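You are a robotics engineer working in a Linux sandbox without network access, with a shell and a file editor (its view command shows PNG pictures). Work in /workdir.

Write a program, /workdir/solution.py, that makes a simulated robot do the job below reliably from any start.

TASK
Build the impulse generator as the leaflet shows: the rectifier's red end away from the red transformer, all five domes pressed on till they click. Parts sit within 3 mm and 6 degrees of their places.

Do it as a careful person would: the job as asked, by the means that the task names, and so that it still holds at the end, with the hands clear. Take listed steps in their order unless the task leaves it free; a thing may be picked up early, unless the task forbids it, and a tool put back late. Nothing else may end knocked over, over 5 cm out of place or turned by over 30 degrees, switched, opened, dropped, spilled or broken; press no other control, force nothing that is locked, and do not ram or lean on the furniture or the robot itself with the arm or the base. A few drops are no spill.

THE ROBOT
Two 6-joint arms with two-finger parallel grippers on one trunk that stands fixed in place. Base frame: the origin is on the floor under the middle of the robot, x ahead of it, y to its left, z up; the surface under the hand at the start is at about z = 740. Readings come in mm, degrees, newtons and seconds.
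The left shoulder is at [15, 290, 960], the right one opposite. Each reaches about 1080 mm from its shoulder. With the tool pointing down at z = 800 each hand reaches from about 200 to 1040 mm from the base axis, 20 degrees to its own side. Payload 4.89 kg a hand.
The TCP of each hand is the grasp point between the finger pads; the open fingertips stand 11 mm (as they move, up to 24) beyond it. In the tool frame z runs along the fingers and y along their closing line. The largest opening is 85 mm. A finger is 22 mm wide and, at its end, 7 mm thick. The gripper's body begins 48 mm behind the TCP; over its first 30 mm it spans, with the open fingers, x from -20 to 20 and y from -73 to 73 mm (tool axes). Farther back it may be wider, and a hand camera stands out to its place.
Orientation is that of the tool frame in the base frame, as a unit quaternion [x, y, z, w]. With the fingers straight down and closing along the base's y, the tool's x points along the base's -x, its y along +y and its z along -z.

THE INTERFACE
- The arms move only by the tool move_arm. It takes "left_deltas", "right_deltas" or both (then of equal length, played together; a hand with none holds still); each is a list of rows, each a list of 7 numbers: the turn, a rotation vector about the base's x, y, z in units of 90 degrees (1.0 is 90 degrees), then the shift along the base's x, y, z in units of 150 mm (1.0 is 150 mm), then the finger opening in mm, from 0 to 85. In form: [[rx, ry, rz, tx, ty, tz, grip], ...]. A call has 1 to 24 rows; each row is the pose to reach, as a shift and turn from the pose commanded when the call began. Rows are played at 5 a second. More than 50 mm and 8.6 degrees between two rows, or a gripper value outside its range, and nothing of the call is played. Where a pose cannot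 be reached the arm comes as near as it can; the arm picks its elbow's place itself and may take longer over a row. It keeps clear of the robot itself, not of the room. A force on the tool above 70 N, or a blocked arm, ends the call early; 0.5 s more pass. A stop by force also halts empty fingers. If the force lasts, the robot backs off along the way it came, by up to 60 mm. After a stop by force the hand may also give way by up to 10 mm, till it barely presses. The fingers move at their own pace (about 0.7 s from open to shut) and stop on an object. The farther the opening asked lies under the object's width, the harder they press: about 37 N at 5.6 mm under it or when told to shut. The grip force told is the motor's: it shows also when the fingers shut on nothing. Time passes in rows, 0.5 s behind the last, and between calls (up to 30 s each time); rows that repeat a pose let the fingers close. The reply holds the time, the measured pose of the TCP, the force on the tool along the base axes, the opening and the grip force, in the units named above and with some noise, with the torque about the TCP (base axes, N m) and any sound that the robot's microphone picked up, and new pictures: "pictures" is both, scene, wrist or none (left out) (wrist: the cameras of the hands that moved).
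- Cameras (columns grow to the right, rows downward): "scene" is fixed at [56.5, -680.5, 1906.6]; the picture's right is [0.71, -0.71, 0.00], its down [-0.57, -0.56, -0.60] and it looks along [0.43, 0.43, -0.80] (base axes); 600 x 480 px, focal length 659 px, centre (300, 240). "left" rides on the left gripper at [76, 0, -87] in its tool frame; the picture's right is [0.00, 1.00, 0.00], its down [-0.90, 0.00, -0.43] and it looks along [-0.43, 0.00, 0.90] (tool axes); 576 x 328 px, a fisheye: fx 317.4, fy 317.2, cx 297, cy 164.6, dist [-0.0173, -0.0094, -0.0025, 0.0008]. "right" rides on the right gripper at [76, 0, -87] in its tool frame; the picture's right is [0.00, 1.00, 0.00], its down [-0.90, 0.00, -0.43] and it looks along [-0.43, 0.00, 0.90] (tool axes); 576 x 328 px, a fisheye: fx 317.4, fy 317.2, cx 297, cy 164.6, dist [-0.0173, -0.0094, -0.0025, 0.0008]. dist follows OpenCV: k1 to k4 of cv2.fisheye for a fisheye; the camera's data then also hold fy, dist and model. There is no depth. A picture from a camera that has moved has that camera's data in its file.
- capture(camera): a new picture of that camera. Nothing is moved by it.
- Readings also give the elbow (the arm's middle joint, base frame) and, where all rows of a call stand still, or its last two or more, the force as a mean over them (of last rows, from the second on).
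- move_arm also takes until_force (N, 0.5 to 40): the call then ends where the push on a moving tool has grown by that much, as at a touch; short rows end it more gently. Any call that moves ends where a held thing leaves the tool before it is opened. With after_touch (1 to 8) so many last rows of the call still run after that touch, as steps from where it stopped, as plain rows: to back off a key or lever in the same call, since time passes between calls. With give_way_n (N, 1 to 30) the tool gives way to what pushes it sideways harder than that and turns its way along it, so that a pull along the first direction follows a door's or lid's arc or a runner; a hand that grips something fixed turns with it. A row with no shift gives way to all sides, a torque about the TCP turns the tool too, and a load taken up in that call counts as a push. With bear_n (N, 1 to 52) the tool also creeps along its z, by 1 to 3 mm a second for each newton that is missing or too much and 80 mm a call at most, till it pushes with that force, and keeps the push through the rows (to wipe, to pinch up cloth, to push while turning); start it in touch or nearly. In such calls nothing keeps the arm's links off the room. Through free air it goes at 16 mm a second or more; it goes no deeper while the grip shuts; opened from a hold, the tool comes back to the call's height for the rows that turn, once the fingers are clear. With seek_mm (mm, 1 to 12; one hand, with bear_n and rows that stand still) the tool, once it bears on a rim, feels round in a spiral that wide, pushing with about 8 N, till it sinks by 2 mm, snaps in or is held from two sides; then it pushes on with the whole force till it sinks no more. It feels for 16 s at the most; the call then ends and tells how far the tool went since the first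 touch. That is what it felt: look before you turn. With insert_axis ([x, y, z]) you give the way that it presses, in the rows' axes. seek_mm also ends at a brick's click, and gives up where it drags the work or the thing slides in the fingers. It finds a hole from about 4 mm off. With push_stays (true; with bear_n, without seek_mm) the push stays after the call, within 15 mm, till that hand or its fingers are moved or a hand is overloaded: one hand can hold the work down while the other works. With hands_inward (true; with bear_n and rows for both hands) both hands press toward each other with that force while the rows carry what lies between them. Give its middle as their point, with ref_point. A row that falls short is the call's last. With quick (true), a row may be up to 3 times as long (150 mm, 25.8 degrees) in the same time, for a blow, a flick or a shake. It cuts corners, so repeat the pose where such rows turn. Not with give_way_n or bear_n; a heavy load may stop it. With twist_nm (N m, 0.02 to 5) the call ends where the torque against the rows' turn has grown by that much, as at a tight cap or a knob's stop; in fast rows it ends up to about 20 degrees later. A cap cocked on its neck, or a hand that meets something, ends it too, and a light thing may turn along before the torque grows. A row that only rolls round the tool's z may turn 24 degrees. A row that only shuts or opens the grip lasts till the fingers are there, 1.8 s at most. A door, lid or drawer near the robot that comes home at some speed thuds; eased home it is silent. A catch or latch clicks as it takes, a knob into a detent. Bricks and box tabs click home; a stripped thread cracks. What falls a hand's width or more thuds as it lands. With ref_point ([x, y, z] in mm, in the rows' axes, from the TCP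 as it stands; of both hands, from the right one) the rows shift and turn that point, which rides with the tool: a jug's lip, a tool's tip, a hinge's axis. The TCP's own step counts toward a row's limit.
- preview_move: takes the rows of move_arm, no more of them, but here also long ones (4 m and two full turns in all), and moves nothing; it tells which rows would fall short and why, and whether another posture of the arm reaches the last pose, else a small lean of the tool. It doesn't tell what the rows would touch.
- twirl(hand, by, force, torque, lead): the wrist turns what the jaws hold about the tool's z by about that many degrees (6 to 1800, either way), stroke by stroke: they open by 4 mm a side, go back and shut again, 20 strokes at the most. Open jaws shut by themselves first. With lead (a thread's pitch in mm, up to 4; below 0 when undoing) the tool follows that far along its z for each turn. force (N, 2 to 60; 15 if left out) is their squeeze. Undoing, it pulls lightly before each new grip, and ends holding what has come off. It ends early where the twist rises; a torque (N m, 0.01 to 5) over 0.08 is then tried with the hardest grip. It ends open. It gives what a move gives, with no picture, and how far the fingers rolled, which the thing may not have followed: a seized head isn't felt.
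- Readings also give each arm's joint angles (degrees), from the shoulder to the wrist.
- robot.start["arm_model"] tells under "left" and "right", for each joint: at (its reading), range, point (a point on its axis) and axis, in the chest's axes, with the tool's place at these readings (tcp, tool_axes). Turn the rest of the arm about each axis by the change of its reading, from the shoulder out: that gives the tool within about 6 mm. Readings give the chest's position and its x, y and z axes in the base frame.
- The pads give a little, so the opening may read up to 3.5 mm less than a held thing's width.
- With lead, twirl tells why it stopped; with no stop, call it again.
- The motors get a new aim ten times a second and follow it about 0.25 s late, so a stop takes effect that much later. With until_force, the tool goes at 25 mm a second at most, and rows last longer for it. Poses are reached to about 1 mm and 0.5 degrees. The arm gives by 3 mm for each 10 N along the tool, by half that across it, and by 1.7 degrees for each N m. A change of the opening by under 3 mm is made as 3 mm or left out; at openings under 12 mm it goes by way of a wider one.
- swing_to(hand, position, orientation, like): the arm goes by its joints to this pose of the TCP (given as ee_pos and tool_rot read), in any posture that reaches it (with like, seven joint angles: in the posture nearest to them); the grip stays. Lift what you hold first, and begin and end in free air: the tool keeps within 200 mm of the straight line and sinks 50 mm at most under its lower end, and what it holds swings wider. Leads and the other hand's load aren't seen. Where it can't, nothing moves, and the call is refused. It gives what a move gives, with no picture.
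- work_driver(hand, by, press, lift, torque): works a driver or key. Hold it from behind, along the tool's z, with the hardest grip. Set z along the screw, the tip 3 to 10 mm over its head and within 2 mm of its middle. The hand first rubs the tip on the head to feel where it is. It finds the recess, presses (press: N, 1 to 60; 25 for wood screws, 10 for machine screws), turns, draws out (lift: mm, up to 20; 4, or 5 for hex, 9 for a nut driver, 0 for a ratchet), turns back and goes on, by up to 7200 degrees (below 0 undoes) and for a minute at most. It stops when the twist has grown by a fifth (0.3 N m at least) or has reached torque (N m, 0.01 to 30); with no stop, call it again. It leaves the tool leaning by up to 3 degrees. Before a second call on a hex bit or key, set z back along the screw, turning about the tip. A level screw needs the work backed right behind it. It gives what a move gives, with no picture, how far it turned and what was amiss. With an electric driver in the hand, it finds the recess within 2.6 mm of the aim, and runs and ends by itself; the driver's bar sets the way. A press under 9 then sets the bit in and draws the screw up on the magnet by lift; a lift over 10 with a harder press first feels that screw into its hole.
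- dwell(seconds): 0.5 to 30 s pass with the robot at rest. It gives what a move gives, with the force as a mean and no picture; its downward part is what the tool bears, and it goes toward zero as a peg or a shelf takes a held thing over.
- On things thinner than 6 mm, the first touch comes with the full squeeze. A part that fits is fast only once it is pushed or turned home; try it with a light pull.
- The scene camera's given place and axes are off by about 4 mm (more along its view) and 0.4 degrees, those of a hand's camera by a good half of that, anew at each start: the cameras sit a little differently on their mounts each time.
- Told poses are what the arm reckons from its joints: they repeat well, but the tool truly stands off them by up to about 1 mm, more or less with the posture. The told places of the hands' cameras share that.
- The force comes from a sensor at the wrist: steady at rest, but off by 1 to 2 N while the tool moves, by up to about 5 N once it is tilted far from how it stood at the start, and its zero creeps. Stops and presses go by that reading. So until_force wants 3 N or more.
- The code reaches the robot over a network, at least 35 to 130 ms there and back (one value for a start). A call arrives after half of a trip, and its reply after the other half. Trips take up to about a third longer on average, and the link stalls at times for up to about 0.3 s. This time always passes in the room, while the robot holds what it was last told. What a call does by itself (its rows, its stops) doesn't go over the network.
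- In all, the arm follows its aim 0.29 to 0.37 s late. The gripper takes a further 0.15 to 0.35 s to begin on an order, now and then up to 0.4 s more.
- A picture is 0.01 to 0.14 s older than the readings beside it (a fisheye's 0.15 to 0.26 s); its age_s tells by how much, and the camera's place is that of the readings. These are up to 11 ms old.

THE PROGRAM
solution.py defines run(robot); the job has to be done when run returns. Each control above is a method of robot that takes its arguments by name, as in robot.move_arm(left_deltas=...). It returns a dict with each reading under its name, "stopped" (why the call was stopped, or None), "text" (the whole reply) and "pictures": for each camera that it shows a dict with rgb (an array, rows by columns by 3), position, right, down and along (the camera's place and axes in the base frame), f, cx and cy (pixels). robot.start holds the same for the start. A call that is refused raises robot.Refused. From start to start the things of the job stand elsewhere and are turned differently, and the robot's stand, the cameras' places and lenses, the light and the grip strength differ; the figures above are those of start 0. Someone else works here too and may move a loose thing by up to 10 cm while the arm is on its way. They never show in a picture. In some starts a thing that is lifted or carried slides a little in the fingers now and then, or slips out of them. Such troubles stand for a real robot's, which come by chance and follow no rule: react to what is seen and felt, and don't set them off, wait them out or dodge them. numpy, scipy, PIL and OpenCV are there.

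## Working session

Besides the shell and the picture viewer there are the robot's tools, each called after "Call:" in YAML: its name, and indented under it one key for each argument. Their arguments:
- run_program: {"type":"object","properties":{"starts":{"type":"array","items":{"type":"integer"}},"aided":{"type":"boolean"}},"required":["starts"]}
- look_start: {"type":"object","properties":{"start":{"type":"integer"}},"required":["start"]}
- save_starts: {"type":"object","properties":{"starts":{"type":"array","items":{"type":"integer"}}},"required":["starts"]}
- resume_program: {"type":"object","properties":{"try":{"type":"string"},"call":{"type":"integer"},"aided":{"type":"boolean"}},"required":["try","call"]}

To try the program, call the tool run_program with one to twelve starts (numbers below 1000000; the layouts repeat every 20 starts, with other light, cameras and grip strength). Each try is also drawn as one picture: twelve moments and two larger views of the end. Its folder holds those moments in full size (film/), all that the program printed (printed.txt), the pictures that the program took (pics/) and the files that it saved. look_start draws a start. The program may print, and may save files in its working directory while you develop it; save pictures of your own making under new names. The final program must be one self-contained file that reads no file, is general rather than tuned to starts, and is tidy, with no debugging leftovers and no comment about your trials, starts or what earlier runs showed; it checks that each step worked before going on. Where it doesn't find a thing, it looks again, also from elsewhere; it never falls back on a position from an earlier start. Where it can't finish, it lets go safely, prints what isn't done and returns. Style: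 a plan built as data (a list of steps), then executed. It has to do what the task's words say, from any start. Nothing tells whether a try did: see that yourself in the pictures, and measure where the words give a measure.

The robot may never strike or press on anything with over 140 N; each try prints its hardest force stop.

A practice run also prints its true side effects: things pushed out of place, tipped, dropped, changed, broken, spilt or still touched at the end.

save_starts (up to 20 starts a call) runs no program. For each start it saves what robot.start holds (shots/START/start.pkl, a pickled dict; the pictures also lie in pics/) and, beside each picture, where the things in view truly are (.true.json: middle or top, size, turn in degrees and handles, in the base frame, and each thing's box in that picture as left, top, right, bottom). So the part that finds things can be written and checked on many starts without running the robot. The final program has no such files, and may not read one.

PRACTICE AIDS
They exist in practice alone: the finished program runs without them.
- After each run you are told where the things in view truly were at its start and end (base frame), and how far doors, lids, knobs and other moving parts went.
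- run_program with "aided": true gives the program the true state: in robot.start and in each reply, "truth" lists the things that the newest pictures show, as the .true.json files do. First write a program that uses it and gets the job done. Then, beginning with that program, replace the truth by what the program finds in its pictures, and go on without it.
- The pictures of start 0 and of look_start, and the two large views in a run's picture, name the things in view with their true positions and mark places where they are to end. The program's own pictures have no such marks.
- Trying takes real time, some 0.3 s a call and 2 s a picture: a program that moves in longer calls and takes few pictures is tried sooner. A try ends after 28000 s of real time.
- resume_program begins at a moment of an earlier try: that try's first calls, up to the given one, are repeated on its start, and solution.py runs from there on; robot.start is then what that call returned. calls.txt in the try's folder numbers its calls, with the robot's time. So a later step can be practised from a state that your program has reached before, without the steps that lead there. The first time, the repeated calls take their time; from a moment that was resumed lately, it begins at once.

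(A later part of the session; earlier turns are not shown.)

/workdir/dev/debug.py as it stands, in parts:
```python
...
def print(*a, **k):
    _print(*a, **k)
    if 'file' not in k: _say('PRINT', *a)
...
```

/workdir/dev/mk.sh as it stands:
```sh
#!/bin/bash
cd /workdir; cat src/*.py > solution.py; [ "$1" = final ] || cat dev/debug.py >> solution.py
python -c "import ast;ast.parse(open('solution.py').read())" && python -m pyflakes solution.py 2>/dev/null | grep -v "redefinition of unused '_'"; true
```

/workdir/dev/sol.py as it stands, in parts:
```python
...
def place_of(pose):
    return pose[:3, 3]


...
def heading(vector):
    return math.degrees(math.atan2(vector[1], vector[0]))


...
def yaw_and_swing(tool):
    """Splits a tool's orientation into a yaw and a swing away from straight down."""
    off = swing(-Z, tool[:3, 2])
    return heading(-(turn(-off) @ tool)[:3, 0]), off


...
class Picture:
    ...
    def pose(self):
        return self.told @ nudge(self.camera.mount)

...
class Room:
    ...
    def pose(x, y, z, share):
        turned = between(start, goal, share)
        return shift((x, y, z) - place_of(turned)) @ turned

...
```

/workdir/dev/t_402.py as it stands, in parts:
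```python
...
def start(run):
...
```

Call:
run_program:
  starts: [432,1001,1005,1014]
  aided: true

```text
start 432: the program ran to its end; ended at 1136 s after 499 calls; force stops 0; side effects: none; picture: runs/029_start432/film.png
truly, at the start (base frame, mm): support insulator middle [783.0, 51.0, 787.0], turned 34.0 degrees; blue capacitor middle [755.0, 259.0, 787.0], turned 171.0 degrees; tail resistor middle [833.0, 298.0, 787.0], turned 64.0 degrees; yellow capacitor middle [616.0, 388.0, 787.0], turned -178.0 degrees; connecting cup middle [590.0, 274.0, 757.0], turned -96.0 degrees; connecting cup middle [499.0, 245.0, 757.0], turned -12.0 degrees; connecting cup middle [683.0, 240.0, 757.0], turned -130.0 degrees; connecting cup middle [463.0, 9.0, 757.0], turned -44.0 degrees; connecting cup middle [512.0, 141.0, 757.0], turned -172.0 degrees; rectifier stick middle [568.0, -279.0, 749.0], turned -91.0 degrees; green resistor middle [601.0, -170.0, 749.0], turned -174.0 degrees; spark gap tube middle [664.0, -68.0, 763.0], turned 61.0 degrees; orange resistor middle [640.0, 21.0, 765.0], turned 179.0 degrees; corona dome middle [579.0, -374.0, 752.0], turned 132.0 degrees; corona dome middle [735.0, -342.0, 752.0], turned -108.0 degrees; corona dome middle [443.0, -146.0, 752.0], turned -46.0 degrees
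truly, at the end (base frame, mm): support insulator middle [695.0, 10.0, 807.0], turned 1.0 degrees; blue capacitor middle [695.0, -95.0, 807.0], turned -178.0 degrees; tail resistor middle [590.0, -95.0, 807.0], turned 0.0 degrees; yellow capacitor middle [590.0, 10.0, 807.0], turned 179.0 degrees; connecting cup middle [695.0, 10.0, 862.0], turned -91.0 degrees; connecting cup middle [695.0, 115.0, 862.0], turned 0.0 degrees; connecting cup middle [590.0, 10.0, 862.0], turned 180.0 degrees; connecting cup middle [590.0, -95.0, 862.0], turned -91.0 degrees; connecting cup middle [695.0, -95.0, 862.0], turned -180.0 degrees; rectifier stick middle [696.0, 62.0, 864.0], turned -90.0 degrees; green resistor middle [695.0, -43.0, 864.0], turned 90.0 degrees; spark gap tube middle [643.0, -96.0, 864.0], turned 0.0 degrees; orange resistor middle [591.0, -43.0, 864.0], turned -90.0 degrees; corona dome middle [590.0, -95.0, 883.0], turned -178.0 degrees; corona dome middle [590.0, 10.0, 883.0], turned -58.0 degrees; corona dome middle [695.0, 10.0, 883.0], turned -6.0 degrees
The impulse generator is built.
calls 499 time 1136.0

start 1001: the program ran to its end; ended at 447 s after 169 calls; force stops 0; side effects: none; picture: runs/029_start1001/film.png
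truly, at the start (base frame, mm): support insulator middle [844.0, -94.0, 787.0], turned 37.0 degrees; blue capacitor middle [951.0, 158.0, 787.0], turned 50.0 degrees; tail resistor middle [521.0, 214.0, 787.0], turned -70.0 degrees; yellow capacitor middle [782.0, 41.0, 787.0], turned -127.0 degrees; connecting cup middle [764.0, 192.0, 757.0], turned 77.0 degrees; connecting cup middle [662.0, 143.0, 757.0], turned -26.0 degrees; connecting cup middle [534.0, 51.0, 757.0], turned 47.0 degrees; connecting cup middle [565.0, 141.0, 757.0], turned 97.0 degrees; connecting cup middle [661.0, 61.0, 757.0], turned 153.0 degrees; rectifier stick middle [768.0, -535.0, 749.0], turned 70.0 degrees; green resistor middle [638.0, -554.0, 749.0], turned -30.0 degrees; spark gap tube middle [557.0, -386.0, 749.0], turned -131.0 degrees; orange resistor middle [696.0, -239.0, 763.0], turned -78.0 degrees; corona dome middle [882.0, -486.0, 752.0], turned 2.0 degrees; corona dome middle [831.0, -255.0, 752.0], turned -140.0 degrees; corona dome middle [893.0, -418.0, 752.0], turned -12.0 degrees
truly, at the end (base frame, mm): support insulator middle [844.0, -94.0, 787.0], turned 37.0 degrees; blue capacitor middle [951.0, 158.0, 787.0], turned 50.0 degrees; tail resistor middle [521.0, 214.0, 787.0], turned -70.0 degrees; yellow capacitor middle [782.0, 41.0, 787.0], turned -127.0 degrees; connecting cup middle [764.0, 192.0, 757.0], turned 77.0 degrees; connecting cup middle [662.0, 143.0, 757.0], turned -26.0 degrees; connecting cup middle [534.0, -8.0, 757.0], turned 47.0 degrees; connecting cup middle [565.0, 141.0, 757.0], turned 97.0 degrees; connecting cup middle [661.0, 61.0, 757.0], turned 153.0 degrees; rectifier stick middle [768.0, -535.0, 749.0], turned 70.0 degrees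; green resistor middle [637.0, -554.0, 749.0], turned -19.0 degrees; spark gap tube middle [557.0, -386.0, 749.0], turned -131.0 degrees; orange resistor middle [696.0, -239.0, 763.0], turned -78.0 degrees; corona dome middle [882.0, -486.0, 752.0], turned 2.0 degrees; corona dome middle [580.0, 58.0, 752.0], turned -89.0 degrees; corona dome middle [893.0, -418.0, 752.0], turned -12.0 degrees
calls 169 time 446.8

start 1005: the program ran to its end; ended at 139 s after 52 calls; force stops 0; side effects: imp dome3 is still touched; picture: runs/029_start1005/film.png
truly, at the start (base frame, mm): support insulator middle [465.0, 179.0, 787.0], turned 154.0 degrees; blue capacitor middle [630.0, 176.0, 787.0], turned -110.0 degrees; tail resistor middle [603.0, 303.0, 787.0], turned 171.0 degrees; yellow capacitor middle [602.0, 89.0, 787.0], turned 32.0 degrees; connecting cup middle [373.0, 0.0, 757.0], turned 175.0 degrees; connecting cup middle [732.0, 207.0, 757.0], turned -19.0 degrees; connecting cup middle [436.0, 286.0, 757.0], turned -167.0 degrees; connecting cup middle [358.0, 141.0, 757.0], turned -178.0 degrees; connecting cup middle [545.0, 185.0, 757.0], turned 85.0 degrees; rectifier stick middle [653.0, -61.0, 759.0], turned -163.0 degrees; green resistor middle [519.0, -235.0, 763.0], turned -20.0 degrees; spark gap tube middle [616.0, -464.0, 749.0], turned -23.0 degrees; orange resistor middle [408.0, -300.0, 749.0], turned -47.0 degrees; corona dome middle [434.0, -385.0, 752.0], turned 155.0 degrees; corona dome middle [751.0, -385.0, 752.0], turned -17.0 degrees; corona dome middle [397.0, -460.0, 752.0], turned -93.0 degrees
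truly, at the end (base frame, mm): support insulator middle [465.0, 179.0, 787.0], turned 154.0 degrees; blue capacitor middle [630.0, 176.0, 787.0], turned -110.0 degrees; tail resistor middle [603.0, 303.0, 787.0], turned 171.0 degrees; yellow capacitor middle [602.0, 89.0, 787.0], turned 32.0 degrees; connecting cup middle [373.0, 0.0, 757.0], turned 175.0 degrees; connecting cup middle [732.0, 207.0, 757.0], turned -19.0 degrees; connecting cup middle [436.0, 286.0, 757.0], turned -167.0 degrees; connecting cup middle [358.0, 141.0, 757.0], turned -178.0 degrees; connecting cup middle [545.0, 185.0, 757.0], turned 85.0 degrees; rectifier stick middle [653.0, -61.0, 759.0], turned -163.0 degrees; green resistor middle [519.0, -235.0, 763.0], turned -20.0 degrees; spark gap tube middle [616.0, -464.0, 749.0], turned -23.0 degrees; orange resistor middle [408.0, -300.0, 749.0], turned -47.0 degrees; corona dome middle [434.0, -385.0, 752.0], turned 155.0 degrees; corona dome middle [751.0, -385.0, 752.0], turned -17.0 degrees; corona dome middle [397.0, -460.0, 752.0], turned -93.0 degrees
there is no free way for the right hand
there is no free way for the right hand
there is no free way for the right hand
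Traceback (most recent call last):
  File "solution.py", line 2322, in run
    try: _run(_Robot(robot))
         ~~~~^^^^^^^^^^^^^^^
  File "solution.py", line 2362, in _run
    b.withdraw()
    ~~~~~~~~~~^^
  File "solution.py", line 2175, in withdraw
    self.free_hands()
    ~~~~~~~~~~~~~~~^^
  File "solution.py", line 2150, in free_hands
    self.set_down(hand)
    ~~~~~~~~~~~~~^^^^^^
  File "solution.py", line 1942, in set_down
    picture = hand.look(*self.route(hand, above))
                         ~~~~~~~~~~^^^^^^^^^^^^^
  File "solution.py", line 1750, in route
    return self.free_way(hand, goal)
           ~~~~~~~~~~~~~^^^^^^^^^^^^
  File "solution.py", line 1738, in free_way
    raise Setback(f'there is no free way for the {hand.side} hand')
<run_path>.Setback: there is no free way for the right hand

calls 52 time 139.2

start 1014: the program ran to its end; ended at 749 s after 255 calls; force stops 0; side effects: imp dome2 on the floor; picture: runs/029_start1014/film.png
truly, at the start (base frame, mm): support insulator middle [824.0, 133.0, 787.0], turned -92.0 degrees; blue capacitor middle [825.0, 474.0, 787.0], turned 13.0 degrees; tail resistor middle [892.0, 354.0, 787.0], turned -107.0 degrees; yellow capacitor middle [770.0, 279.0, 787.0], turned 14.0 degrees; connecting cup middle [551.0, 26.0, 757.0], turned -114.0 degrees; connecting cup middle [550.0, 259.0, 757.0], turned 34.0 degrees; connecting cup middle [807.0, 374.0, 757.0], turned -141.0 degrees; connecting cup middle [683.0, 264.0, 757.0], turned 170.0 degrees; connecting cup middle [554.0, 117.0, 757.0], turned -140.0 degrees; rectifier stick middle [532.0, -334.0, 749.0], turned -55.0 degrees; green resistor middle [674.0, -33.0, 763.0], turned -87.0 degrees; spark gap tube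 middle [703.0, 49.0, 763.0], turned 110.0 degrees; orange resistor middle [561.0, -167.0, 749.0], turned 1.0 degrees; corona dome middle [716.0, -295.0, 752.0], turned 150.0 degrees; corona dome middle [933.0, -314.0, 752.0], turned -73.0 degrees; corona dome middle [616.0, -335.0, 752.0], turned -112.0 degrees
truly, at the end (base frame, mm): 
the fingers missed the connecting cup
calls 255 time 749.2
```

```bash
cd /workdir; bash dev/mk.sh final; for s in 1001 1005 1014; do echo == $s; cut -c1-260 runs/029_start$s/log.txt | grep -v "touch\|stock 18/18\|File\|~~\|lower"; done; grep -i "PRINT\|NOTE" runs/029_start432/log.txt | cut -c1-200
```

```text
== 1001
[0 0s] start 1001 /workdir/runs/029_start1001
[46 122s]   close corona dome [ 831.3 -254.4  752. ] moved 1.8 like 0.85 err [0.3 0.6 0. ] yaw -0.0 tilt 0.0/0
[50 133s]   picked corona dome by right [ 830.8 -254.4  764.2] yaw 10 off 0 open 41.6 hold [-0.4 -0.  24.2]
[54 147s]    ! None heard: thud
[54 147s] NOTE dropped corona dome
[58 157s]   close connecting cup [535.6  50.8 757. ] moved 0.8 like 0.63 err [ 1.6 -0.2  0. ] yaw -2.9 tilt 0.0/0
[63 170s] NOTE the fingers missed the connecting cup
[100 260s] NOTE fallen [('corona dome', 'err [ 1.1 -0.2  0. ] yaw 0.0 tilt 175.0/180')]
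[104 299s]   close corona dome [ 607.6 -495.6  752.2] moved 0.2 like 0.93 err [1.6 0.4 0.2] yaw 0.0 tilt 175.3/180
[108 310s]   picked corona dome by right [ 608.8 -497.1  769.4] yaw -48 off 16 open 42.0 hold [ 1.3 -0.   5.8]
[108 310s] NOTE hand_over corona dome from right pitch 142
[113 331s]   hold corona dome shift [0.2 0.1 0.1] turn [-0.  0.  0.] like 0.77 open 42.0 err [0.4 1.3 0.1] yaw 0.0 tilt 160.1/164 | before err [0.6 1.4 0.2] yaw 0.0 tilt 160.1/164
[119 347s]   close corona dome [ 426.8  257.9 1258.5] moved 2.2 like 0.90 err [0.8 0.9 1.5] yaw -0.0 tilt 23.3/23
[123 357s]   picked corona dome by left [ 430.   261.4 1269.7] yaw -40 off 23 open 42.0 hold [ 0.1  0.  24.2]
[127 370s] NOTE taken over
[132 391s]   hold corona dome shift [-0.1  0.3  0.1] turn [-0.  0. -0.] like 0.72 open 42.0 err [0.9 0.6 1.8] yaw -0.0 tilt 0.1/1 | before err [0.7 0.4 1.9] yaw -0.0 tilt 0.1/1
[136 397s]    stop text: stopped in row 9 (left hand): the force on the tool changed by as much as was asked; the commanded pose now lies on the row's line, as far along as the tool got
[169 447s] NOTE fallen []
[169 447s] END cpu 371
== 1005
[0 0s] start 1005 /workdir/runs/029_start1005
[45 117s]   close corona dome [ 376.4 -144.9  752. ] moved 2.0 like 0.75 err [-57.6 240.1   0. ] yaw 0.0 tilt 0.0/0
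[49 128s]   picked corona dome by right [ 376.5 -145.   764.1] yaw 20 off 0 open 41.7 hold [ 0.1 -0.  24.1]
[52 139s]    ! None right hand out of reach, approached as far as the arm can: row 9 (row 9: joint 3 at its end (1 is at the shoulder); short by 12.0 mm and 9.0 degrees)
[52 139s] NOTE the right arm was stopped: None
[52 139s] PRINT there is no free way for the right hand
[52 139s] PRINT there is no free way for the right hand
[52 139s] PRINT there is no free way for the right hand
[52 139s] PRINT Traceback (most recent call last):
    try: _run(_Robot(robot))
    b.withdraw()
    self.free_hands()
    self.set_down(hand)
    picture = hand.look(*self.route(hand, above))
    return self.free_way(hand, goal)
    raise Setback(f'there is no free way for the {hand.side} hand')
<run_path>.Setback: there is no free way for the right hand

[52 139s] END cpu 50
== 1014
[0 0s] start 1014 /workdir/runs/029_start1014
[46 120s]   close corona dome [ 615.9 -335.   752. ] moved 1.4 like 0.84 err [-0.1  0.   0. ] yaw 0.0 tilt 0.0/0
[50 131s]   picked corona dome by right [ 616.1 -335.2  764.5] yaw -0 off 0 open 42.0 hold [ 0.1 -0.  24.5]
[53 138s]    ! None heard: thud, thud, thud
[53 138s] NOTE dropped corona dome
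[57 148s]   close connecting cup [683.3 264.2 757. ] moved 0.7 like 0.71 err [0.3 0.2 0. ] yaw 0.8 tilt 0.0/0
[61 158s]   picked connecting cup by left [683.9 263.8 768.5] yaw -0 off 0 open 41.6 hold [ 0.6 -0.  28.5]
[64 169s]    ! None heard: thud
[64 169s] NOTE dropped connecting cup
[69 181s]   close corona dome [ 543.4 -101.2  752. ] moved 1.8 like 0.81 err [-172.6  193.8    0. ] yaw 0.0 tilt 0.0/0
[73 192s]   picked corona dome by left [ 543.5 -101.3  764.7] yaw -40 off 0 open 42.0 hold [ 0.1  0.  24.7]
[78 210s]    ! None heard: thud
[78 210s] NOTE dropped corona dome
[84 224s]   close corona dome [ 714.6 -295.4  752. ] moved 0.9 like 0.78 err [-1.4 -0.4  0. ] yaw 0.0 tilt 0.0/0
[88 235s]   picked corona dome by right [ 714.5 -295.6  763.9] yaw -30 off 0 open 42.0 hold [-0.  -0.  23.9]
[90 239s]    ! None right hand out of reach, approached as far as the arm can: row 8 (row 8: joint 3 at its end (1 is at the shoulder); short by 12.0 mm and 9.0 degrees)
[90 239s] NOTE the right arm was stopped: None
[92 242s]   hold corona dome shift [-0.3  0.2 -0. ] turn [ 0. -0.  0.] like 0.64 open 42.0 err [-16.1 -12.4  45.8] yaw -0.0 tilt 0.1/0 | before err [-16.4 -12.6  45.8] yaw -0.0 tilt 0.1/0
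[96 249s]    stop text: stopped in row 10 (right hand): the force on the tool changed by as much as was asked; the commanded pose now lies on the row's line, as far along as the tool got
[170 455s] NOTE fallen [('connecting cup', 'err [89.8 50.4 10.3] yaw 20.0 tilt 157.1/0')]
[174 493s]   close connecting cup [643.3 163.4 765.7] moved 4.4 like 0.34 err [89.3 46.4  8.7] yaw 41.8 tilt 158.0/0
[180 510s] PRINT the fingers missed the connecting cup
[252 713s] stock 17/18 cpu 614 plate [694.8  59.3 754. ] [('yello', 770, 278, 787), ('suppo', 824, 133, 787), ('conne', 550, 259, 757), ('blue ', 825, 473, 787), ('conne', 554, 117, 757), ('conne', 551, 25, 757), ('orang', 561, -168, 750), ('tail ', 891, 353, 
[252 713s] NOTE fallen []
[255 749s] END cpu 1381
[499 1136s] PRINT The impulse generator is built.
```

```bash
cd /workdir; bash dev/mk.sh final; python dev/lint.py; awk 'length>100' src/*.py; cp solution.py dev/final_f.py; cp -r src dev/src_030; grep -c "development only" solution.py; diff dev/final_e.py solution.py
```

```text
unused globals set()
unused methods set()
unused attrs set()
unused in hides {'eye'}
0
1007a1008,1023
> def sole_up(pose):
>     return pose[2, 2] < -0.5
> 
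> 
> def wrong_way_up(pose, match):
>     """Whether near pictures belie a dome's pose: its sole has a dark hole, its cap has none."""
>     top = Thing(DOME, pose).middle + Z * 12
>     spots, verdicts = top + grid(10, 1)[:, None], set()
>     for picture in match.pictures:
>         if match.seen(picture, top + ring(12, 0, 6)[:, :3]).all():
>             inner, outer = (picture.colours(picture.project(spots + ring(radius, 0)[:, :3])).mean(2)
>                             for radius in (1.2, 7))
>             verdicts.add((inner.mean(1) < 0.67 * outer.min(1)).any())
>     return verdicts == {not sole_up(pose)}
> 
> 
1071a1088,1095
>     def merit(self, thing, match):
>         """It is less where a round part would lean, float or sink in, and after a try in vain."""
>         odds = 0.87 ** sum(length(thing.middle - place) < 25 for place in self.bench.tried_in_vain)
>         if thing.name not in STICKS:
>             lift = max(abs((thing.hull[:, 2] - self.bench.ground(thing.hull, 4)).min()) - 3, 0)
>             odds *= (1 if rests_freely(thing.name, thing.pose) else 0.75) / (1 + (lift / 8) ** 2)
>         return odds * match.likeness(thing.pose) / SURE[thing.name]
> 
1075d1098
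<         odds = 0.87 ** sum(length(thing.middle - place) < 25 for place in self.bench.tried_in_vain)
1079,1083c1102,1103
<                 ground = self.bench.ground(thing.middle)
<                 thing.pose = settled(name, thing.pose, match, ground)
<                 lift = max(abs(thing.hull[:, 2].min() - ground) - 3, 0)
<                 odds *= (1 if rests_freely(name, thing.pose) else 0.75) / (1 + (lift / 8) ** 2)
<             self.trials.append((odds * match.likeness(thing.pose) / SURE[name], thing))
---
>                 thing.pose = settled(name, thing.pose, match, self.bench.ground(thing.middle))
>             self.trials.append((self.merit(thing, match), thing))
1115c1135
<                 self.try_attitudes(name, np.r_[place[:2], self.bench.ground(place)])
---
>                 self.try_attitudes(name, place, ATTITUDES)
1128c1148,1149
<     def try_attitudes(self, name, place):
---
>     def try_attitudes(self, name, place, attitudes):
>         place = np.r_[place[:2], self.bench.ground(place)]
1131c1152,1153
<                         for attitude in ATTITUDES), key=match.likeness)
---
>                         for attitude in attitudes),
>                        key=lambda pose: self.merit(Thing(name, pose), match))
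1135a1158,1163
>     def other_way_up(self, thing):
>         """The part's likeliest pose with its other side up."""
>         self.try_attitudes(thing.name, thing.middle, [attitude for attitude in ATTITUDES
>                                                       if sole_up(attitude) != sole_up(thing.pose)])
>         return max(self.trials, key=lambda trial: trial[0], default=(0, thing))[1].pose
> 
1583,1588c1611,1616
<     def ground(self, place):
<         """The height of what lies under this place: the plate, the rack's board or the table."""
<         for thing, half, top in ((self.plate, PLATE_HALF, PLATE_THICK), (self.rack, (95, 55), 8)):
<             if thing and (np.abs(apply(inverse(thing.pose), place)[:2]) < half).all():
<                 return TABLE + top
<         return TABLE
---
>     def ground(self, places, inset=0.0):
>         """The height of what lies under each place: the plate, the rack's board or the table."""
>         boards = (self.plate, PLATE_HALF, PLATE_THICK), (self.rack, (95, 55), 8)
>         return TABLE + sum(
>             top * (np.abs(apply(inverse(board.pose), places)[..., :2]) + inset < half).all(-1)
>             for board, half, top in boards if board)
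1812a1841,1842
>         if thing.name == DOME and wrong_way_up(pose, match):
>             pose = Search(pictures, self.bench).other_way_up(Thing(DOME, pose))
1846,1849c1876,1882
<     def pick(self, thing, goals):
<         """Takes the part so that it can be brought to one of the goals. None if no hand can."""
<         room = self.bench.room([thing])
<         choice = choose_grip(self.idle_hands(), thing, room, goals)
---
>     def pick(self, thing, goals=None):
>         """Takes the part for one of the goals, or else for a free place. None if no hand can."""
>         def choose(ready=None):
>             return choose_grip(self.idle_hands(), thing, self.bench.room([thing]),
>                                goals or self.bench.parking(thing), ready)
> 
>         choice = choose()
1857c1890
<             choice = choose_grip(self.idle_hands(), thing, room, goals, ready=hand)
---
>             choice = choose(ready=hand)
1938c1971
<             if thing.toppled or not self.pick(thing, bench.parking(thing)):
---
>             if thing.toppled or not self.pick(thing):
1950c1983
<         hand = self.pick(thing, self.bench.parking(thing))
---
>         hand = self.pick(thing)
```

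Call:
run_program:
  starts: [434,435,436,437,438,439,440,441]

```text
start 434: the program ran to its end; ended at 1244 s after 521 calls; force stops 0; side effects: none; picture: runs/030_start434/film.png
truly, at the start (base frame, mm): support insulator middle [824.0, 133.0, 787.0], turned -92.0 degrees; blue capacitor middle [825.0, 474.0, 787.0], turned 13.0 degrees; tail resistor middle [892.0, 354.0, 787.0], turned -107.0 degrees; yellow capacitor middle [770.0, 279.0, 787.0], turned 14.0 degrees; connecting cup middle [551.0, 26.0, 757.0], turned -114.0 degrees; connecting cup middle [550.0, 259.0, 757.0], turned 34.0 degrees; connecting cup middle [807.0, 374.0, 757.0], turned -141.0 degrees; connecting cup middle [683.0, 264.0, 757.0], turned 170.0 degrees; connecting cup middle [554.0, 117.0, 757.0], turned -140.0 degrees; rectifier stick middle [532.0, -334.0, 749.0], turned -55.0 degrees; green resistor middle [674.0, -33.0, 763.0], turned -87.0 degrees; spark gap tube middle [703.0, 49.0, 763.0], turned 110.0 degrees; orange resistor middle [561.0, -167.0, 749.0], turned 1.0 degrees; corona dome middle [716.0, -295.0, 752.0], turned 150.0 degrees; corona dome middle [933.0, -314.0, 752.0], turned -73.0 degrees; corona dome middle [616.0, -335.0, 752.0], turned -112.0 degrees
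truly, at the end (base frame, mm): support insulator middle [745.0, 60.0, 807.0], turned -89.0 degrees; blue capacitor middle [745.0, -45.0, 807.0], turned -1.0 degrees; tail resistor middle [640.0, -45.0, 807.0], turned -92.0 degrees; yellow capacitor middle [640.0, 60.0, 807.0], turned -1.0 degrees; connecting cup middle [745.0, 165.0, 862.0], turned -89.0 degrees; connecting cup middle [745.0, 60.0, 862.0], turned 0.0 degrees; connecting cup middle [640.0, -45.0, 862.0], turned -180.0 degrees; connecting cup middle [640.0, 60.0, 862.0], turned 179.0 degrees; connecting cup middle [745.0, -45.0, 862.0], turned -180.0 degrees; rectifier stick middle [745.0, 112.0, 864.0], turned -91.0 degrees; green resistor middle [744.0, 7.0, 864.0], turned -90.0 degrees; spark gap tube middle [692.0, -46.0, 864.0], turned 180.0 degrees; orange resistor middle [640.0, 6.0, 864.0], turned 90.0 degrees; corona dome middle [640.0, -45.0, 883.0], turned 169.0 degrees; corona dome middle [640.0, 60.0, 883.0], turned -33.0 degrees; corona dome middle [745.0, -45.0, 883.0], turned -81.0 degrees
fit the connecting cup at white: the left arm was stopped: stopped in row 5 (left hand): the held thing left the tool; the commanded pose is now the measured one
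The impulse generator is built.

start 435: the program ran to its end; ended at 1851 s after 746 calls; force stops 0; side effects: none; picture: runs/030_start435/film.png
truly, at the start (base frame, mm): support insulator middle [888.0, 219.0, 787.0], turned 77.0 degrees; blue capacitor middle [870.0, 326.0, 787.0], turned 123.0 degrees; tail resistor middle [794.0, 143.0, 787.0], turned -30.0 degrees; yellow capacitor middle [573.0, 140.0, 787.0], turned 87.0 degrees; connecting cup middle [604.0, 205.0, 757.0], turned 171.0 degrees; connecting cup middle [526.0, -42.0, 757.0], turned 91.0 degrees; connecting cup middle [537.0, -107.0, 757.0], turned 154.0 degrees; connecting cup middle [694.0, 124.0, 757.0], turned -91.0 degrees; connecting cup middle [541.0, 328.0, 757.0], turned -89.0 degrees; rectifier stick middle [572.0, -211.0, 753.0], turned -33.0 degrees; green resistor middle [683.0, -100.0, 763.0], turned 70.0 degrees; spark gap tube middle [601.0, -281.0, 749.0], turned 61.0 degrees; orange resistor middle [878.0, -402.0, 749.0], turned 100.0 degrees; corona dome middle [530.0, -400.0, 752.0], turned -85.0 degrees; corona dome middle [756.0, -458.0, 752.0], turned -3.0 degrees; corona dome middle [523.0, -473.0, 752.0], turned 75.0 degrees
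truly, at the end (base frame, mm): support insulator middle [745.0, -90.0, 807.0], turned 91.0 degrees; blue capacitor middle [745.0, -195.0, 807.0], turned 91.0 degrees; tail resistor middle [640.0, -195.0, 807.0], turned -92.0 degrees; yellow capacitor middle [640.0, -90.0, 807.0], turned 91.0 degrees; connecting cup middle [745.0, -195.0, 862.0], turned 178.0 degrees; connecting cup middle [745.0, 15.0, 862.0], turned 90.0 degrees; connecting cup middle [640.0, -91.0, 862.0], turned 0.0 degrees; connecting cup middle [745.0, -91.0, 862.0], turned -88.0 degrees; connecting cup middle [640.0, -195.0, 862.0], turned -91.0 degrees; rectifier stick middle [745.0, -38.0, 864.0], turned -90.0 degrees; green resistor middle [746.0, -143.0, 864.0], turned -90.0 degrees; spark gap tube middle [693.0, -195.0, 864.0], turned 0.0 degrees; orange resistor middle [640.0, -144.0, 864.0], turned -90.0 degrees; corona dome middle [745.0, -91.0, 883.0], turned -25.0 degrees; corona dome middle [640.0, -91.0, 883.0], turned 27.0 degrees; corona dome middle [745.0, 15.0, 883.0], turned 145.0 degrees
fit the support insulator at brown: the fingers missed the green resistor
fit the yellow capacitor at yellow: the left arm was stopped: stopped in row 8 (left hand): the held thing left the tool; the commanded pose is now the measured one
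fit the connecting cup at red: the left arm was stopped: stopped in row 8 (left hand): the held thing left the tool; the commanded pose is now the measured one
fit the connecting cup at brown: the right arm was stopped: stopped in row 13 (right hand): the held thing left the tool; the commanded pose is now the measured one
fit the connecting cup at blue: the right arm was stopped: stopped in row 7 (right hand): the held thing left the tool; the commanded pose is now the measured one
fit the orange resistor at white and yellow: the right arm was stopped: stopped in row 8 (right hand): the held thing left the tool; the commanded pose is now the measured one
The impulse generator is built.

start 436: the program ran to its end; ended at 1134 s after 496 calls; force stops 0; side effects: none; picture: runs/030_start436/film.png
truly, at the start (base frame, mm): support insulator middle [587.0, 403.0, 787.0], turned -161.0 degrees; blue capacitor middle [479.0, 309.0, 787.0], turned 133.0 degrees; tail resistor middle [679.0, 292.0, 787.0], turned 153.0 degrees; yellow capacitor middle [643.0, 215.0, 787.0], turned -120.0 degrees; connecting cup middle [464.0, 233.0, 757.0], turned -1.0 degrees; connecting cup middle [674.0, 409.0, 757.0], turned 66.0 degrees; connecting cup middle [732.0, 18.0, 757.0], turned -37.0 degrees; connecting cup middle [440.0, 431.0, 757.0], turned 130.0 degrees; connecting cup middle [456.0, 155.0, 757.0], turned -168.0 degrees; rectifier stick middle [428.0, -251.0, 749.0], turned 71.0 degrees; green resistor middle [431.0, 0.0, 749.0], turned -163.0 degrees; spark gap tube middle [629.0, -135.0, 763.0], turned -25.0 degrees; orange resistor middle [424.0, -74.0, 749.0], turned 146.0 degrees; corona dome middle [752.0, -350.0, 752.0], turned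 24.0 degrees; corona dome middle [668.0, -351.0, 752.0], turned 128.0 degrees; corona dome middle [547.0, -379.0, 752.0], turned -121.0 degrees
truly, at the end (base frame, mm): support insulator middle [645.0, 10.0, 807.0], turned 180.0 degrees; blue capacitor middle [645.0, -95.0, 807.0], turned 89.0 degrees; tail resistor middle [540.0, -95.0, 807.0], turned 90.0 degrees; yellow capacitor middle [540.0, 10.0, 807.0], turned -180.0 degrees; connecting cup middle [645.0, -95.0, 862.0], turned 0.0 degrees; connecting cup middle [540.0, -95.0, 862.0], turned 1.0 degrees; connecting cup middle [540.0, 9.0, 862.0], turned -91.0 degrees; connecting cup middle [645.0, 115.0, 862.0], turned 90.0 degrees; connecting cup middle [645.0, 10.0, 862.0], turned 179.0 degrees; rectifier stick middle [646.0, 63.0, 864.0], turned -90.0 degrees; green resistor middle [646.0, -42.0, 864.0], turned -90.0 degrees; spark gap tube middle [593.0, -95.0, 864.0], turned 0.0 degrees; orange resistor middle [540.0, -43.0, 864.0], turned 90.0 degrees; corona dome middle [540.0, -95.0, 883.0], turned 54.0 degrees; corona dome middle [645.0, -95.0, 883.0], turned 158.0 degrees; corona dome middle [645.0, 10.0, 883.0], turned -55.0 degrees
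fit the corona dome at brown: the fingers missed the corona dome
The impulse generator is built.

start 437: the program ran to its end; ended at 1447 s after 613 calls; force stops 0; side effects: none; picture: runs/030_start437/film.png
truly, at the start (base frame, mm): support insulator middle [538.0, 75.0, 787.0], turned -65.0 degrees; blue capacitor middle [928.0, 373.0, 787.0], turned 3.0 degrees; tail resistor middle [520.0, 363.0, 787.0], turned -151.0 degrees; yellow capacitor middle [620.0, 194.0, 787.0], turned 8.0 degrees; connecting cup middle [833.0, 268.0, 757.0], turned -116.0 degrees; connecting cup middle [535.0, 187.0, 757.0], turned 61.0 degrees; connecting cup middle [642.0, 296.0, 757.0], turned -149.0 degrees; connecting cup middle [733.0, 292.0, 757.0], turned -22.0 degrees; connecting cup middle [690.0, 372.0, 757.0], turned -18.0 degrees; rectifier stick middle [585.0, -79.0, 758.0], turned -26.0 degrees; green resistor middle [509.0, -190.0, 749.0], turned 107.0 degrees; spark gap tube middle [763.0, -77.0, 763.0], turned -178.0 degrees; orange resistor middle [894.0, -288.0, 749.0], turned -163.0 degrees; corona dome middle [808.0, -396.0, 752.0], turned -35.0 degrees; corona dome middle [543.0, -354.0, 752.0], turned -81.0 degrees; corona dome middle [622.0, -424.0, 752.0], turned 76.0 degrees
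truly, at the end (base frame, mm): support insulator middle [745.0, -40.0, 807.0], turned -89.0 degrees; blue capacitor middle [745.0, -145.0, 807.0], turned -2.0 degrees; tail resistor middle [640.0, -145.0, 807.0], turned -178.0 degrees; yellow capacitor middle [640.0, -40.0, 807.0], turned -1.0 degrees; connecting cup middle [640.0, -40.0, 862.0], turned -179.0 degrees; connecting cup middle [745.0, -40.0, 862.0], turned 1.0 degrees; connecting cup middle [745.0, 65.0, 862.0], turned 178.0 degrees; connecting cup middle [640.0, -145.0, 862.0], turned -90.0 degrees; connecting cup middle [745.0, -146.0, 862.0], turned -91.0 degrees; rectifier stick middle [744.0, 13.0, 864.0], turned -90.0 degrees; green resistor middle [746.0, -93.0, 864.0], turned 90.0 degrees; spark gap tube middle [692.0, -146.0, 864.0], turned -180.0 degrees; orange resistor middle [641.0, -93.0, 864.0], turned -90.0 degrees; corona dome middle [745.0, -146.0, 883.0], turned -14.0 degrees; corona dome middle [640.0, -40.0, 883.0], turned -117.0 degrees; corona dome middle [745.0, -40.0, 883.0], turned 146.0 degrees
fit the connecting cup at brown: the right arm was stopped: stopped in row 9 (right hand): the held thing left the tool; the commanded pose is now the measured one
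fit the connecting cup at blue: the fingers missed the connecting cup
fit the corona dome at red: the right arm was stopped: stopped in row 16 (right hand): the held thing left the tool; the commanded pose is now the measured one
The impulse generator is built.

start 438: the program ran to its end; ended at 1071 s after 449 calls; force stops 0; side effects: imp cross3 on the floor; picture: runs/030_start438/film.png
truly, at the start (base frame, mm): support insulator middle [753.0, 386.0, 787.0], turned -131.0 degrees; blue capacitor middle [383.0, 402.0, 787.0], turned 29.0 degrees; tail resistor middle [588.0, 340.0, 787.0], turned 52.0 degrees; yellow capacitor middle [675.0, 338.0, 787.0], turned -100.0 degrees; connecting cup middle [453.0, 268.0, 757.0], turned 154.0 degrees; connecting cup middle [476.0, 387.0, 757.0], turned -30.0 degrees; connecting cup middle [462.0, 183.0, 757.0], turned 28.0 degrees; connecting cup middle [373.0, 78.0, 757.0], turned -113.0 degrees; connecting cup middle [392.0, 153.0, 757.0], turned -100.0 degrees; rectifier stick middle [532.0, 98.0, 763.0], turned -134.0 degrees; green resistor middle [521.0, -23.0, 763.0], turned 84.0 degrees; spark gap tube middle [417.0, -14.0, 749.0], turned 80.0 degrees; orange resistor middle [735.0, -306.0, 749.0], turned 18.0 degrees; corona dome middle [374.0, -123.0, 752.0], turned -116.0 degrees; corona dome middle [828.0, -264.0, 752.0], turned 88.0 degrees; corona dome middle [490.0, -360.0, 752.0], turned 138.0 degrees
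truly, at the end (base frame, mm): support insulator middle [595.0, 10.0, 807.0], turned 179.0 degrees; blue capacitor middle [595.0, -95.0, 807.0], turned 1.0 degrees; tail resistor middle [490.0, -95.0, 807.0], turned -1.0 degrees; yellow capacitor middle [490.0, 10.0, 807.0], turned -90.0 degrees; connecting cup middle [490.0, -95.0, 862.0], turned 89.0 degrees; connecting cup middle [595.0, 10.0, 862.0], turned -90.0 degrees; connecting cup middle [490.0, 10.0, 862.0], turned 0.0 degrees; connecting cup middle [595.0, -96.0, 862.0], turned -90.0 degrees; connecting cup middle [595.0, 115.0, 862.0], turned -89.0 degrees; rectifier stick middle [596.0, 62.0, 864.0], turned -90.0 degrees; green resistor middle [596.0, -43.0, 864.0], turned 90.0 degrees; spark gap tube middle [542.0, -96.0, 864.0], turned 0.0 degrees; orange resistor middle [390.0, -559.0, 9.0], turned 128.0 degrees; corona dome middle [374.0, -123.0, 752.0], turned -116.0 degrees; corona dome middle [828.0, -264.0, 752.0], turned 88.0 degrees; corona dome middle [490.0, -360.0, 752.0], turned 138.0 degrees
fit the orange resistor at white and yellow: the right arm was stopped: stopped in row 3 (right hand): the held thing left the tool; the commanded pose is now the measured one
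fit the orange resistor at white and yellow: no orange resistor is to be seen
fit the orange resistor at white and yellow: there is no free way for the left hand
fit the orange resistor at white and yellow: there is no free way for the left hand
fit the orange resistor at white and yellow: there is no free way for the left hand
fit the orange resistor at white and yellow: there is no free way for the left hand
fit the orange resistor at white and yellow: there is no free way for the left hand
fit the orange resistor at white and yellow: there is no free way for the left hand
fit the orange resistor at white and yellow: there is no free way for the left hand
fit the orange resistor at white and yellow: there is no free way for the left hand
Stopping: the step was tried ten times. Not done:
  fit the orange resistor at white and yellow
  fit the corona dome at red
  press the corona dome at red
  fit the corona dome at brown
  press the corona dome at brown
  fit the corona dome at blue
  press the corona dome at blue
  fit the corona dome at white
  press the corona dome at white
  fit the corona dome at yellow
  press the corona dome at yellow
The hands are not clear: there is no free way for the left hand

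start 439: the program ran to its end; ended at 1128 s after 491 calls; force stops 0; side effects: none; picture: runs/030_start439/film.png
truly, at the start (base frame, mm): support insulator middle [790.0, 198.0, 787.0], turned -53.0 degrees; blue capacitor middle [1003.0, 304.0, 787.0], turned 119.0 degrees; tail resistor middle [583.0, 210.0, 787.0], turned -133.0 degrees; yellow capacitor middle [874.0, 192.0, 787.0], turned 140.0 degrees; connecting cup middle [646.0, 334.0, 757.0], turned 88.0 degrees; connecting cup middle [698.0, 171.0, 757.0], turned 154.0 degrees; connecting cup middle [962.0, 185.0, 757.0], turned -86.0 degrees; connecting cup middle [596.0, -25.0, 757.0], turned -163.0 degrees; connecting cup middle [845.0, 302.0, 757.0], turned 135.0 degrees; rectifier stick middle [796.0, 1.0, 763.0], turned 9.0 degrees; green resistor middle [865.0, -116.0, 749.0], turned 79.0 degrees; spark gap tube middle [699.0, -222.0, 749.0], turned -3.0 degrees; orange resistor middle [571.0, -100.0, 749.0], turned 171.0 degrees; corona dome middle [906.0, -403.0, 752.0], turned -18.0 degrees; corona dome middle [736.0, -398.0, 752.0], turned 95.0 degrees; corona dome middle [661.0, -422.0, 752.0], turned 27.0 degrees
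truly, at the end (base frame, mm): support insulator middle [795.0, -40.0, 807.0], turned -89.0 degrees; blue capacitor middle [795.0, -145.0, 807.0], turned 89.0 degrees; tail resistor middle [690.0, -145.0, 807.0], turned -179.0 degrees; yellow capacitor middle [690.0, -40.0, 807.0], turned 91.0 degrees; connecting cup middle [795.0, 65.0, 862.0], turned 90.0 degrees; connecting cup middle [795.0, -145.0, 862.0], turned 89.0 degrees; connecting cup middle [690.0, -40.0, 862.0], turned 0.0 degrees; connecting cup middle [795.0, -40.0, 862.0], turned -178.0 degrees; connecting cup middle [690.0, -145.0, 862.0], turned 89.0 degrees; rectifier stick middle [795.0, 12.0, 864.0], turned -91.0 degrees; green resistor middle [796.0, -92.0, 864.0], turned 90.0 degrees; spark gap tube middle [743.0, -145.0, 864.0], turned 0.0 degrees; orange resistor middle [690.0, -93.0, 864.0], turned 90.0 degrees; corona dome middle [690.0, -40.0, 883.0], turned 12.0 degrees; corona dome middle [690.0, -145.0, 883.0], turned 115.0 degrees; corona dome middle [795.0, -145.0, 883.0], turned 76.0 degrees
The impulse generator is built.

start 440: the program ran to its end; ended at 997 s after 447 calls; force stops 0; side effects: none; picture: runs/030_start440/film.png
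truly, at the start (base frame, mm): support insulator middle [746.0, 159.0, 787.0], turned 122.0 degrees; blue capacitor middle [521.0, 191.0, 787.0], turned 29.0 degrees; tail resistor middle [785.0, 236.0, 787.0], turned -88.0 degrees; yellow capacitor middle [821.0, 334.0, 787.0], turned -12.0 degrees; connecting cup middle [657.0, 86.0, 757.0], turned -98.0 degrees; connecting cup middle [558.0, 105.0, 757.0], turned 65.0 degrees; connecting cup middle [896.0, 207.0, 757.0], turned -145.0 degrees; connecting cup middle [589.0, 311.0, 757.0], turned 171.0 degrees; connecting cup middle [650.0, 186.0, 757.0], turned -57.0 degrees; rectifier stick middle [505.0, -324.0, 749.0], turned -87.0 degrees; green resistor middle [559.0, -26.0, 749.0], turned 64.0 degrees; spark gap tube middle [775.0, -233.0, 763.0], turned 170.0 degrees; orange resistor middle [611.0, -371.0, 749.0], turned -90.0 degrees; corona dome middle [708.0, -454.0, 752.0], turned 74.0 degrees; corona dome middle [549.0, -463.0, 752.0], turned 107.0 degrees; corona dome middle [584.0, -269.0, 752.0], turned 155.0 degrees
truly, at the end (base frame, mm): support insulator middle [745.0, -90.0, 807.0], turned 91.0 degrees; blue capacitor middle [745.0, -195.0, 807.0], turned 1.0 degrees; tail resistor middle [640.0, -195.0, 807.0], turned -90.0 degrees; yellow capacitor middle [640.0, -90.0, 807.0], turned -91.0 degrees; connecting cup middle [745.0, -195.0, 862.0], turned -179.0 degrees; connecting cup middle [745.0, -91.0, 862.0], turned 0.0 degrees; connecting cup middle [640.0, -90.0, 862.0], turned -179.0 degrees; connecting cup middle [640.0, -195.0, 862.0], turned 88.0 degrees; connecting cup middle [745.0, 15.0, 862.0], turned -89.0 degrees; rectifier stick middle [746.0, -38.0, 864.0], turned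 -90.0 degrees; green resistor middle [745.0, -143.0, 864.0], turned 90.0 degrees; spark gap tube middle [693.0, -196.0, 864.0], turned 180.0 degrees; orange resistor middle [640.0, -143.0, 864.0], turned 90.0 degrees; corona dome middle [745.0, -195.0, 883.0], turned 104.0 degrees; corona dome middle [745.0, -91.0, 883.0], turned -173.0 degrees; corona dome middle [640.0, -195.0, 883.0], turned -175.0 degrees
The impulse generator is built.

start 441: the program ran to its end; ended at 1792 s after 744 calls; force stops 0; side effects: none; picture: runs/030_start441/film.png
truly, at the start (base frame, mm): support insulator middle [844.0, -95.0, 787.0], turned 37.0 degrees; blue capacitor middle [951.0, 158.0, 787.0], turned 50.0 degrees; tail resistor middle [521.0, 214.0, 787.0], turned -70.0 degrees; yellow capacitor middle [782.0, 41.0, 787.0], turned -127.0 degrees; connecting cup middle [764.0, 192.0, 757.0], turned 77.0 degrees; connecting cup middle [662.0, 143.0, 757.0], turned -26.0 degrees; connecting cup middle [534.0, 51.0, 757.0], turned 47.0 degrees; connecting cup middle [565.0, 140.0, 757.0], turned 97.0 degrees; connecting cup middle [661.0, 61.0, 757.0], turned 153.0 degrees; rectifier stick middle [768.0, -535.0, 749.0], turned 70.0 degrees; green resistor middle [638.0, -554.0, 749.0], turned -31.0 degrees; spark gap tube middle [557.0, -386.0, 749.0], turned -131.0 degrees; orange resistor middle [696.0, -239.0, 763.0], turned -78.0 degrees; corona dome middle [882.0, -486.0, 752.0], turned 2.0 degrees; corona dome middle [831.0, -255.0, 752.0], turned -140.0 degrees; corona dome middle [892.0, -419.0, 752.0], turned -12.0 degrees
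truly, at the end (base frame, mm): support insulator middle [745.0, -140.0, 807.0], turned -1.0 degrees; blue capacitor middle [745.0, -245.0, 807.0], turned 2.0 degrees; tail resistor middle [640.0, -245.0, 807.0], turned -88.0 degrees; yellow capacitor middle [640.0, -140.0, 807.0], turned 180.0 degrees; connecting cup middle [640.0, -140.0, 862.0], turned -1.0 degrees; connecting cup middle [745.0, -245.0, 862.0], turned -91.0 degrees; connecting cup middle [745.0, -140.0, 862.0], turned 0.0 degrees; connecting cup middle [745.0, -35.0, 862.0], turned 92.0 degrees; connecting cup middle [640.0, -245.0, 862.0], turned 90.0 degrees; rectifier stick middle [746.0, -88.0, 864.0], turned -90.0 degrees; green resistor middle [745.0, -194.0, 864.0], turned 90.0 degrees; spark gap tube middle [693.0, -246.0, 864.0], turned 180.0 degrees; orange resistor middle [640.0, -193.0, 864.0], turned 90.0 degrees; corona dome middle [745.0, -245.0, 883.0], turned 72.0 degrees; corona dome middle [640.0, -140.0, 883.0], turned 180.0 degrees; corona dome middle [640.0, -245.0, 883.0], turned 28.0 degrees
fit the yellow capacitor at yellow: the left arm was stopped: stopped in row 6 (left hand): the held thing left the tool; the commanded pose is now the measured one
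fit the connecting cup at blue: the right arm was stopped: stopped in row 6 (right hand): the held thing left the tool; the commanded pose is now the measured one
fit the connecting cup at yellow: the left arm was stopped: stopped in row 24 (left hand): the held thing left the tool; the commanded pose is now the measured one
fit the rectifier stick at red and brown: the fingers missed the rectifier stick
fit the corona dome at brown: the right arm was stopped: stopped in row 8 (right hand): the held thing left the tool; the commanded pose is now the measured one
The impulse generator is built.
```

```bash
cd /workdir/dev; cat > t_438.py <<'E'
from t_402 import *
b,B,P,fs,mk=start('030_start438'); ims=[]
print(B.table, place_of(B.leaflet.pose),heading(B.leaflet.pose[:3,0]),place_of(B.rack.pose))
N={int(os.path.basename(f).split('_')[0]):f for f in fs}
print([(n,N[n][-9:-4],place_of(mk(N[n]).tool).round().tolist(),round(yaw_and_swing(mk(N[n]).tool)[0])) for n in N if n>270])
ns=sorted(N)
cv2.imwrite('/workdir/pics/m.png',np.vstack([np.hstack([cv2.imread(N[n]) for n in r]) for r in (ns[-4:-2],ns[-2:])]))
E
python t_438.py; tail -12 ../runs/030_start438/calls.txt
```

```text
[[ 330. -421.]
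 [1107.  437.]] [688.07648256  70.67982262 740.        ] -4.610177155102545 [ 619.85873612 -236.65986445  740.        ]
[(271, '_left', [620.0, -104.0, 918.0], -16), (279, '_left', [596.0, -96.0, 939.0], -16), (281, '_left', [453.0, 268.0, 887.0], 10), (289, '_left', [503.0, -116.0, 919.0], -54), (297, '_left', [489.0, -96.0, 940.0], -54), (301, 'right', [461.0, 182.0, 885.0], 90), (308, 'right', [501.0, 32.0, 917.0], 62), (317, 'right', [489.0, 10.0, 938.0], 62), (319, 'right', [570.0, -344.0, 884.0], 60), (321, 'right', [572.0, -343.0, 884.0], -30), (330, 'right', [529.0, 71.0, 925.0], 90), (338, 'right', [595.0, 61.0, 946.0], 90), (340, 'right', [524.0, 232.0, 884.0], 0), (342, 'right', [524.0, 230.0, 885.0], 90), (350, 'right', [529.0, -35.0, 926.0], 90), (358, 'right', [595.0, -44.0, 946.0], 90), (361, 'right', [419.0, -319.0, 885.0], -60), (363, 'right', [418.0, -320.0, 885.0], 30), (371, 'right', [552.0, -30.0, 925.0], 0), (379, 'right', [542.0, -95.0, 946.0], 0), (381, 'right', [736.0, -304.0, 884.0], -73), (384, 'right', [734.0, -306.0, 884.0], 17), (392, 'right', [424.0, -33.0, 925.0], 90), (398, '_left', [471.0, 400.0, 1051.0], 25), (400, '_left', [470.0, 130.0, 1051.0], 25), (403, '_left', [651.0, 130.0, 1051.0], 25), (405, '_left', [840.0, 130.0, 1051.0], 25), (407, '_left', [840.0, 400.0, 1052.0], 25), (409, '_left', [651.0, 400.0, 1051.0], 25), (412, 'right', [469.0, -400.0, 1050.0], 25), (414, 'right', [469.0, -130.0, 1050.0], 25), (416, 'right', [649.0, -130.0, 1049.0], 25), (418, 'right', [839.0, -130.0, 1049.0], 25), (420, 'right', [839.0, -400.0, 1049.0], 25), (422, 'right', [649.0, -400.0, 1049.0], 25), (425, 'right', [488.0, -43.0, 899.0], 60), (429, '_left', [931.0, 445.0, 956.0], 0), (432, '_left', [381.0, 400.0, 1051.0], -25), (434, '_left', [380.0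, 129.0, 1051.0], -25), (436, '_left', [560.0, 129.0, 1051.0], -25), (438, '_left', [750.0, 129.0, 1052.0], -25), (440, '_left', [750.0, 400.0, 1051.0], -25), (442, '_left', [561.0, 400.0, 1051.0], -25), (445, 'right', [379.0, -399.0, 1050.0], -25), (448, 'right', [379.0, -129.0, 1050.0], -25), (450, 'right', [559.0, -129.0, 1049.0], -25), (452, 'right', [750.0, -129.0, 1050.0], -25), (454, 'right', [749.0, -399.0, 1049.0], -25), (456, 'right', [560.0, -398.0, 1049.0], -25), (459, 'right', [596.0, -45.0, 899.0], 60), (465, '_left', [421.0, 400.0, 1051.0], 0), (467, '_left', [421.0, 130.0, 1051.0], 0), (469, '_left', [601.0, 130.0, 1052.0], 0), (471, '_left', [790.0, 130.0, 1051.0], 0), (473, '_left', [790.0, 400.0, 1051.0], 0), (475, '_left', [601.0, 400.0, 1051.0], 0), (478, 'right', [419.0, -399.0, 1050.0], 0), (480, 'right', [419.0, -129.0, 1050.0], 0), (482, 'right', [599.0, -129.0, 1049.0], 0), (484, 'right', [789.0, -130.0, 1049.0], 0), (486, 'right', [788.0, -399.0, 1049.0], 0), (488, 'right', [599.0, -399.0, 1050.0], 0), (491, 'right', [488.0, -43.0, 899.0], 60), (494, 'right', [627.0, -59.0, 899.0], 0), (497, '_left', [938.0, 443.0, 956.0], 0), (499, '_left', [926.0, 351.0, 956.0], 0)]
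438 1034.3 s move_arm
439 1034.5 s capture
440 1036.7 s move_arm
441 1041.2 s move_arm
442 1041.3 s capture
443 1060.3 s move_arm
444 1060.4 s capture
445 1064.5 s move_arm
446 1068.5 s move_arm
447 1068.7 s capture
448 1071.0 s move_arm
449 1071.1 s capture
```

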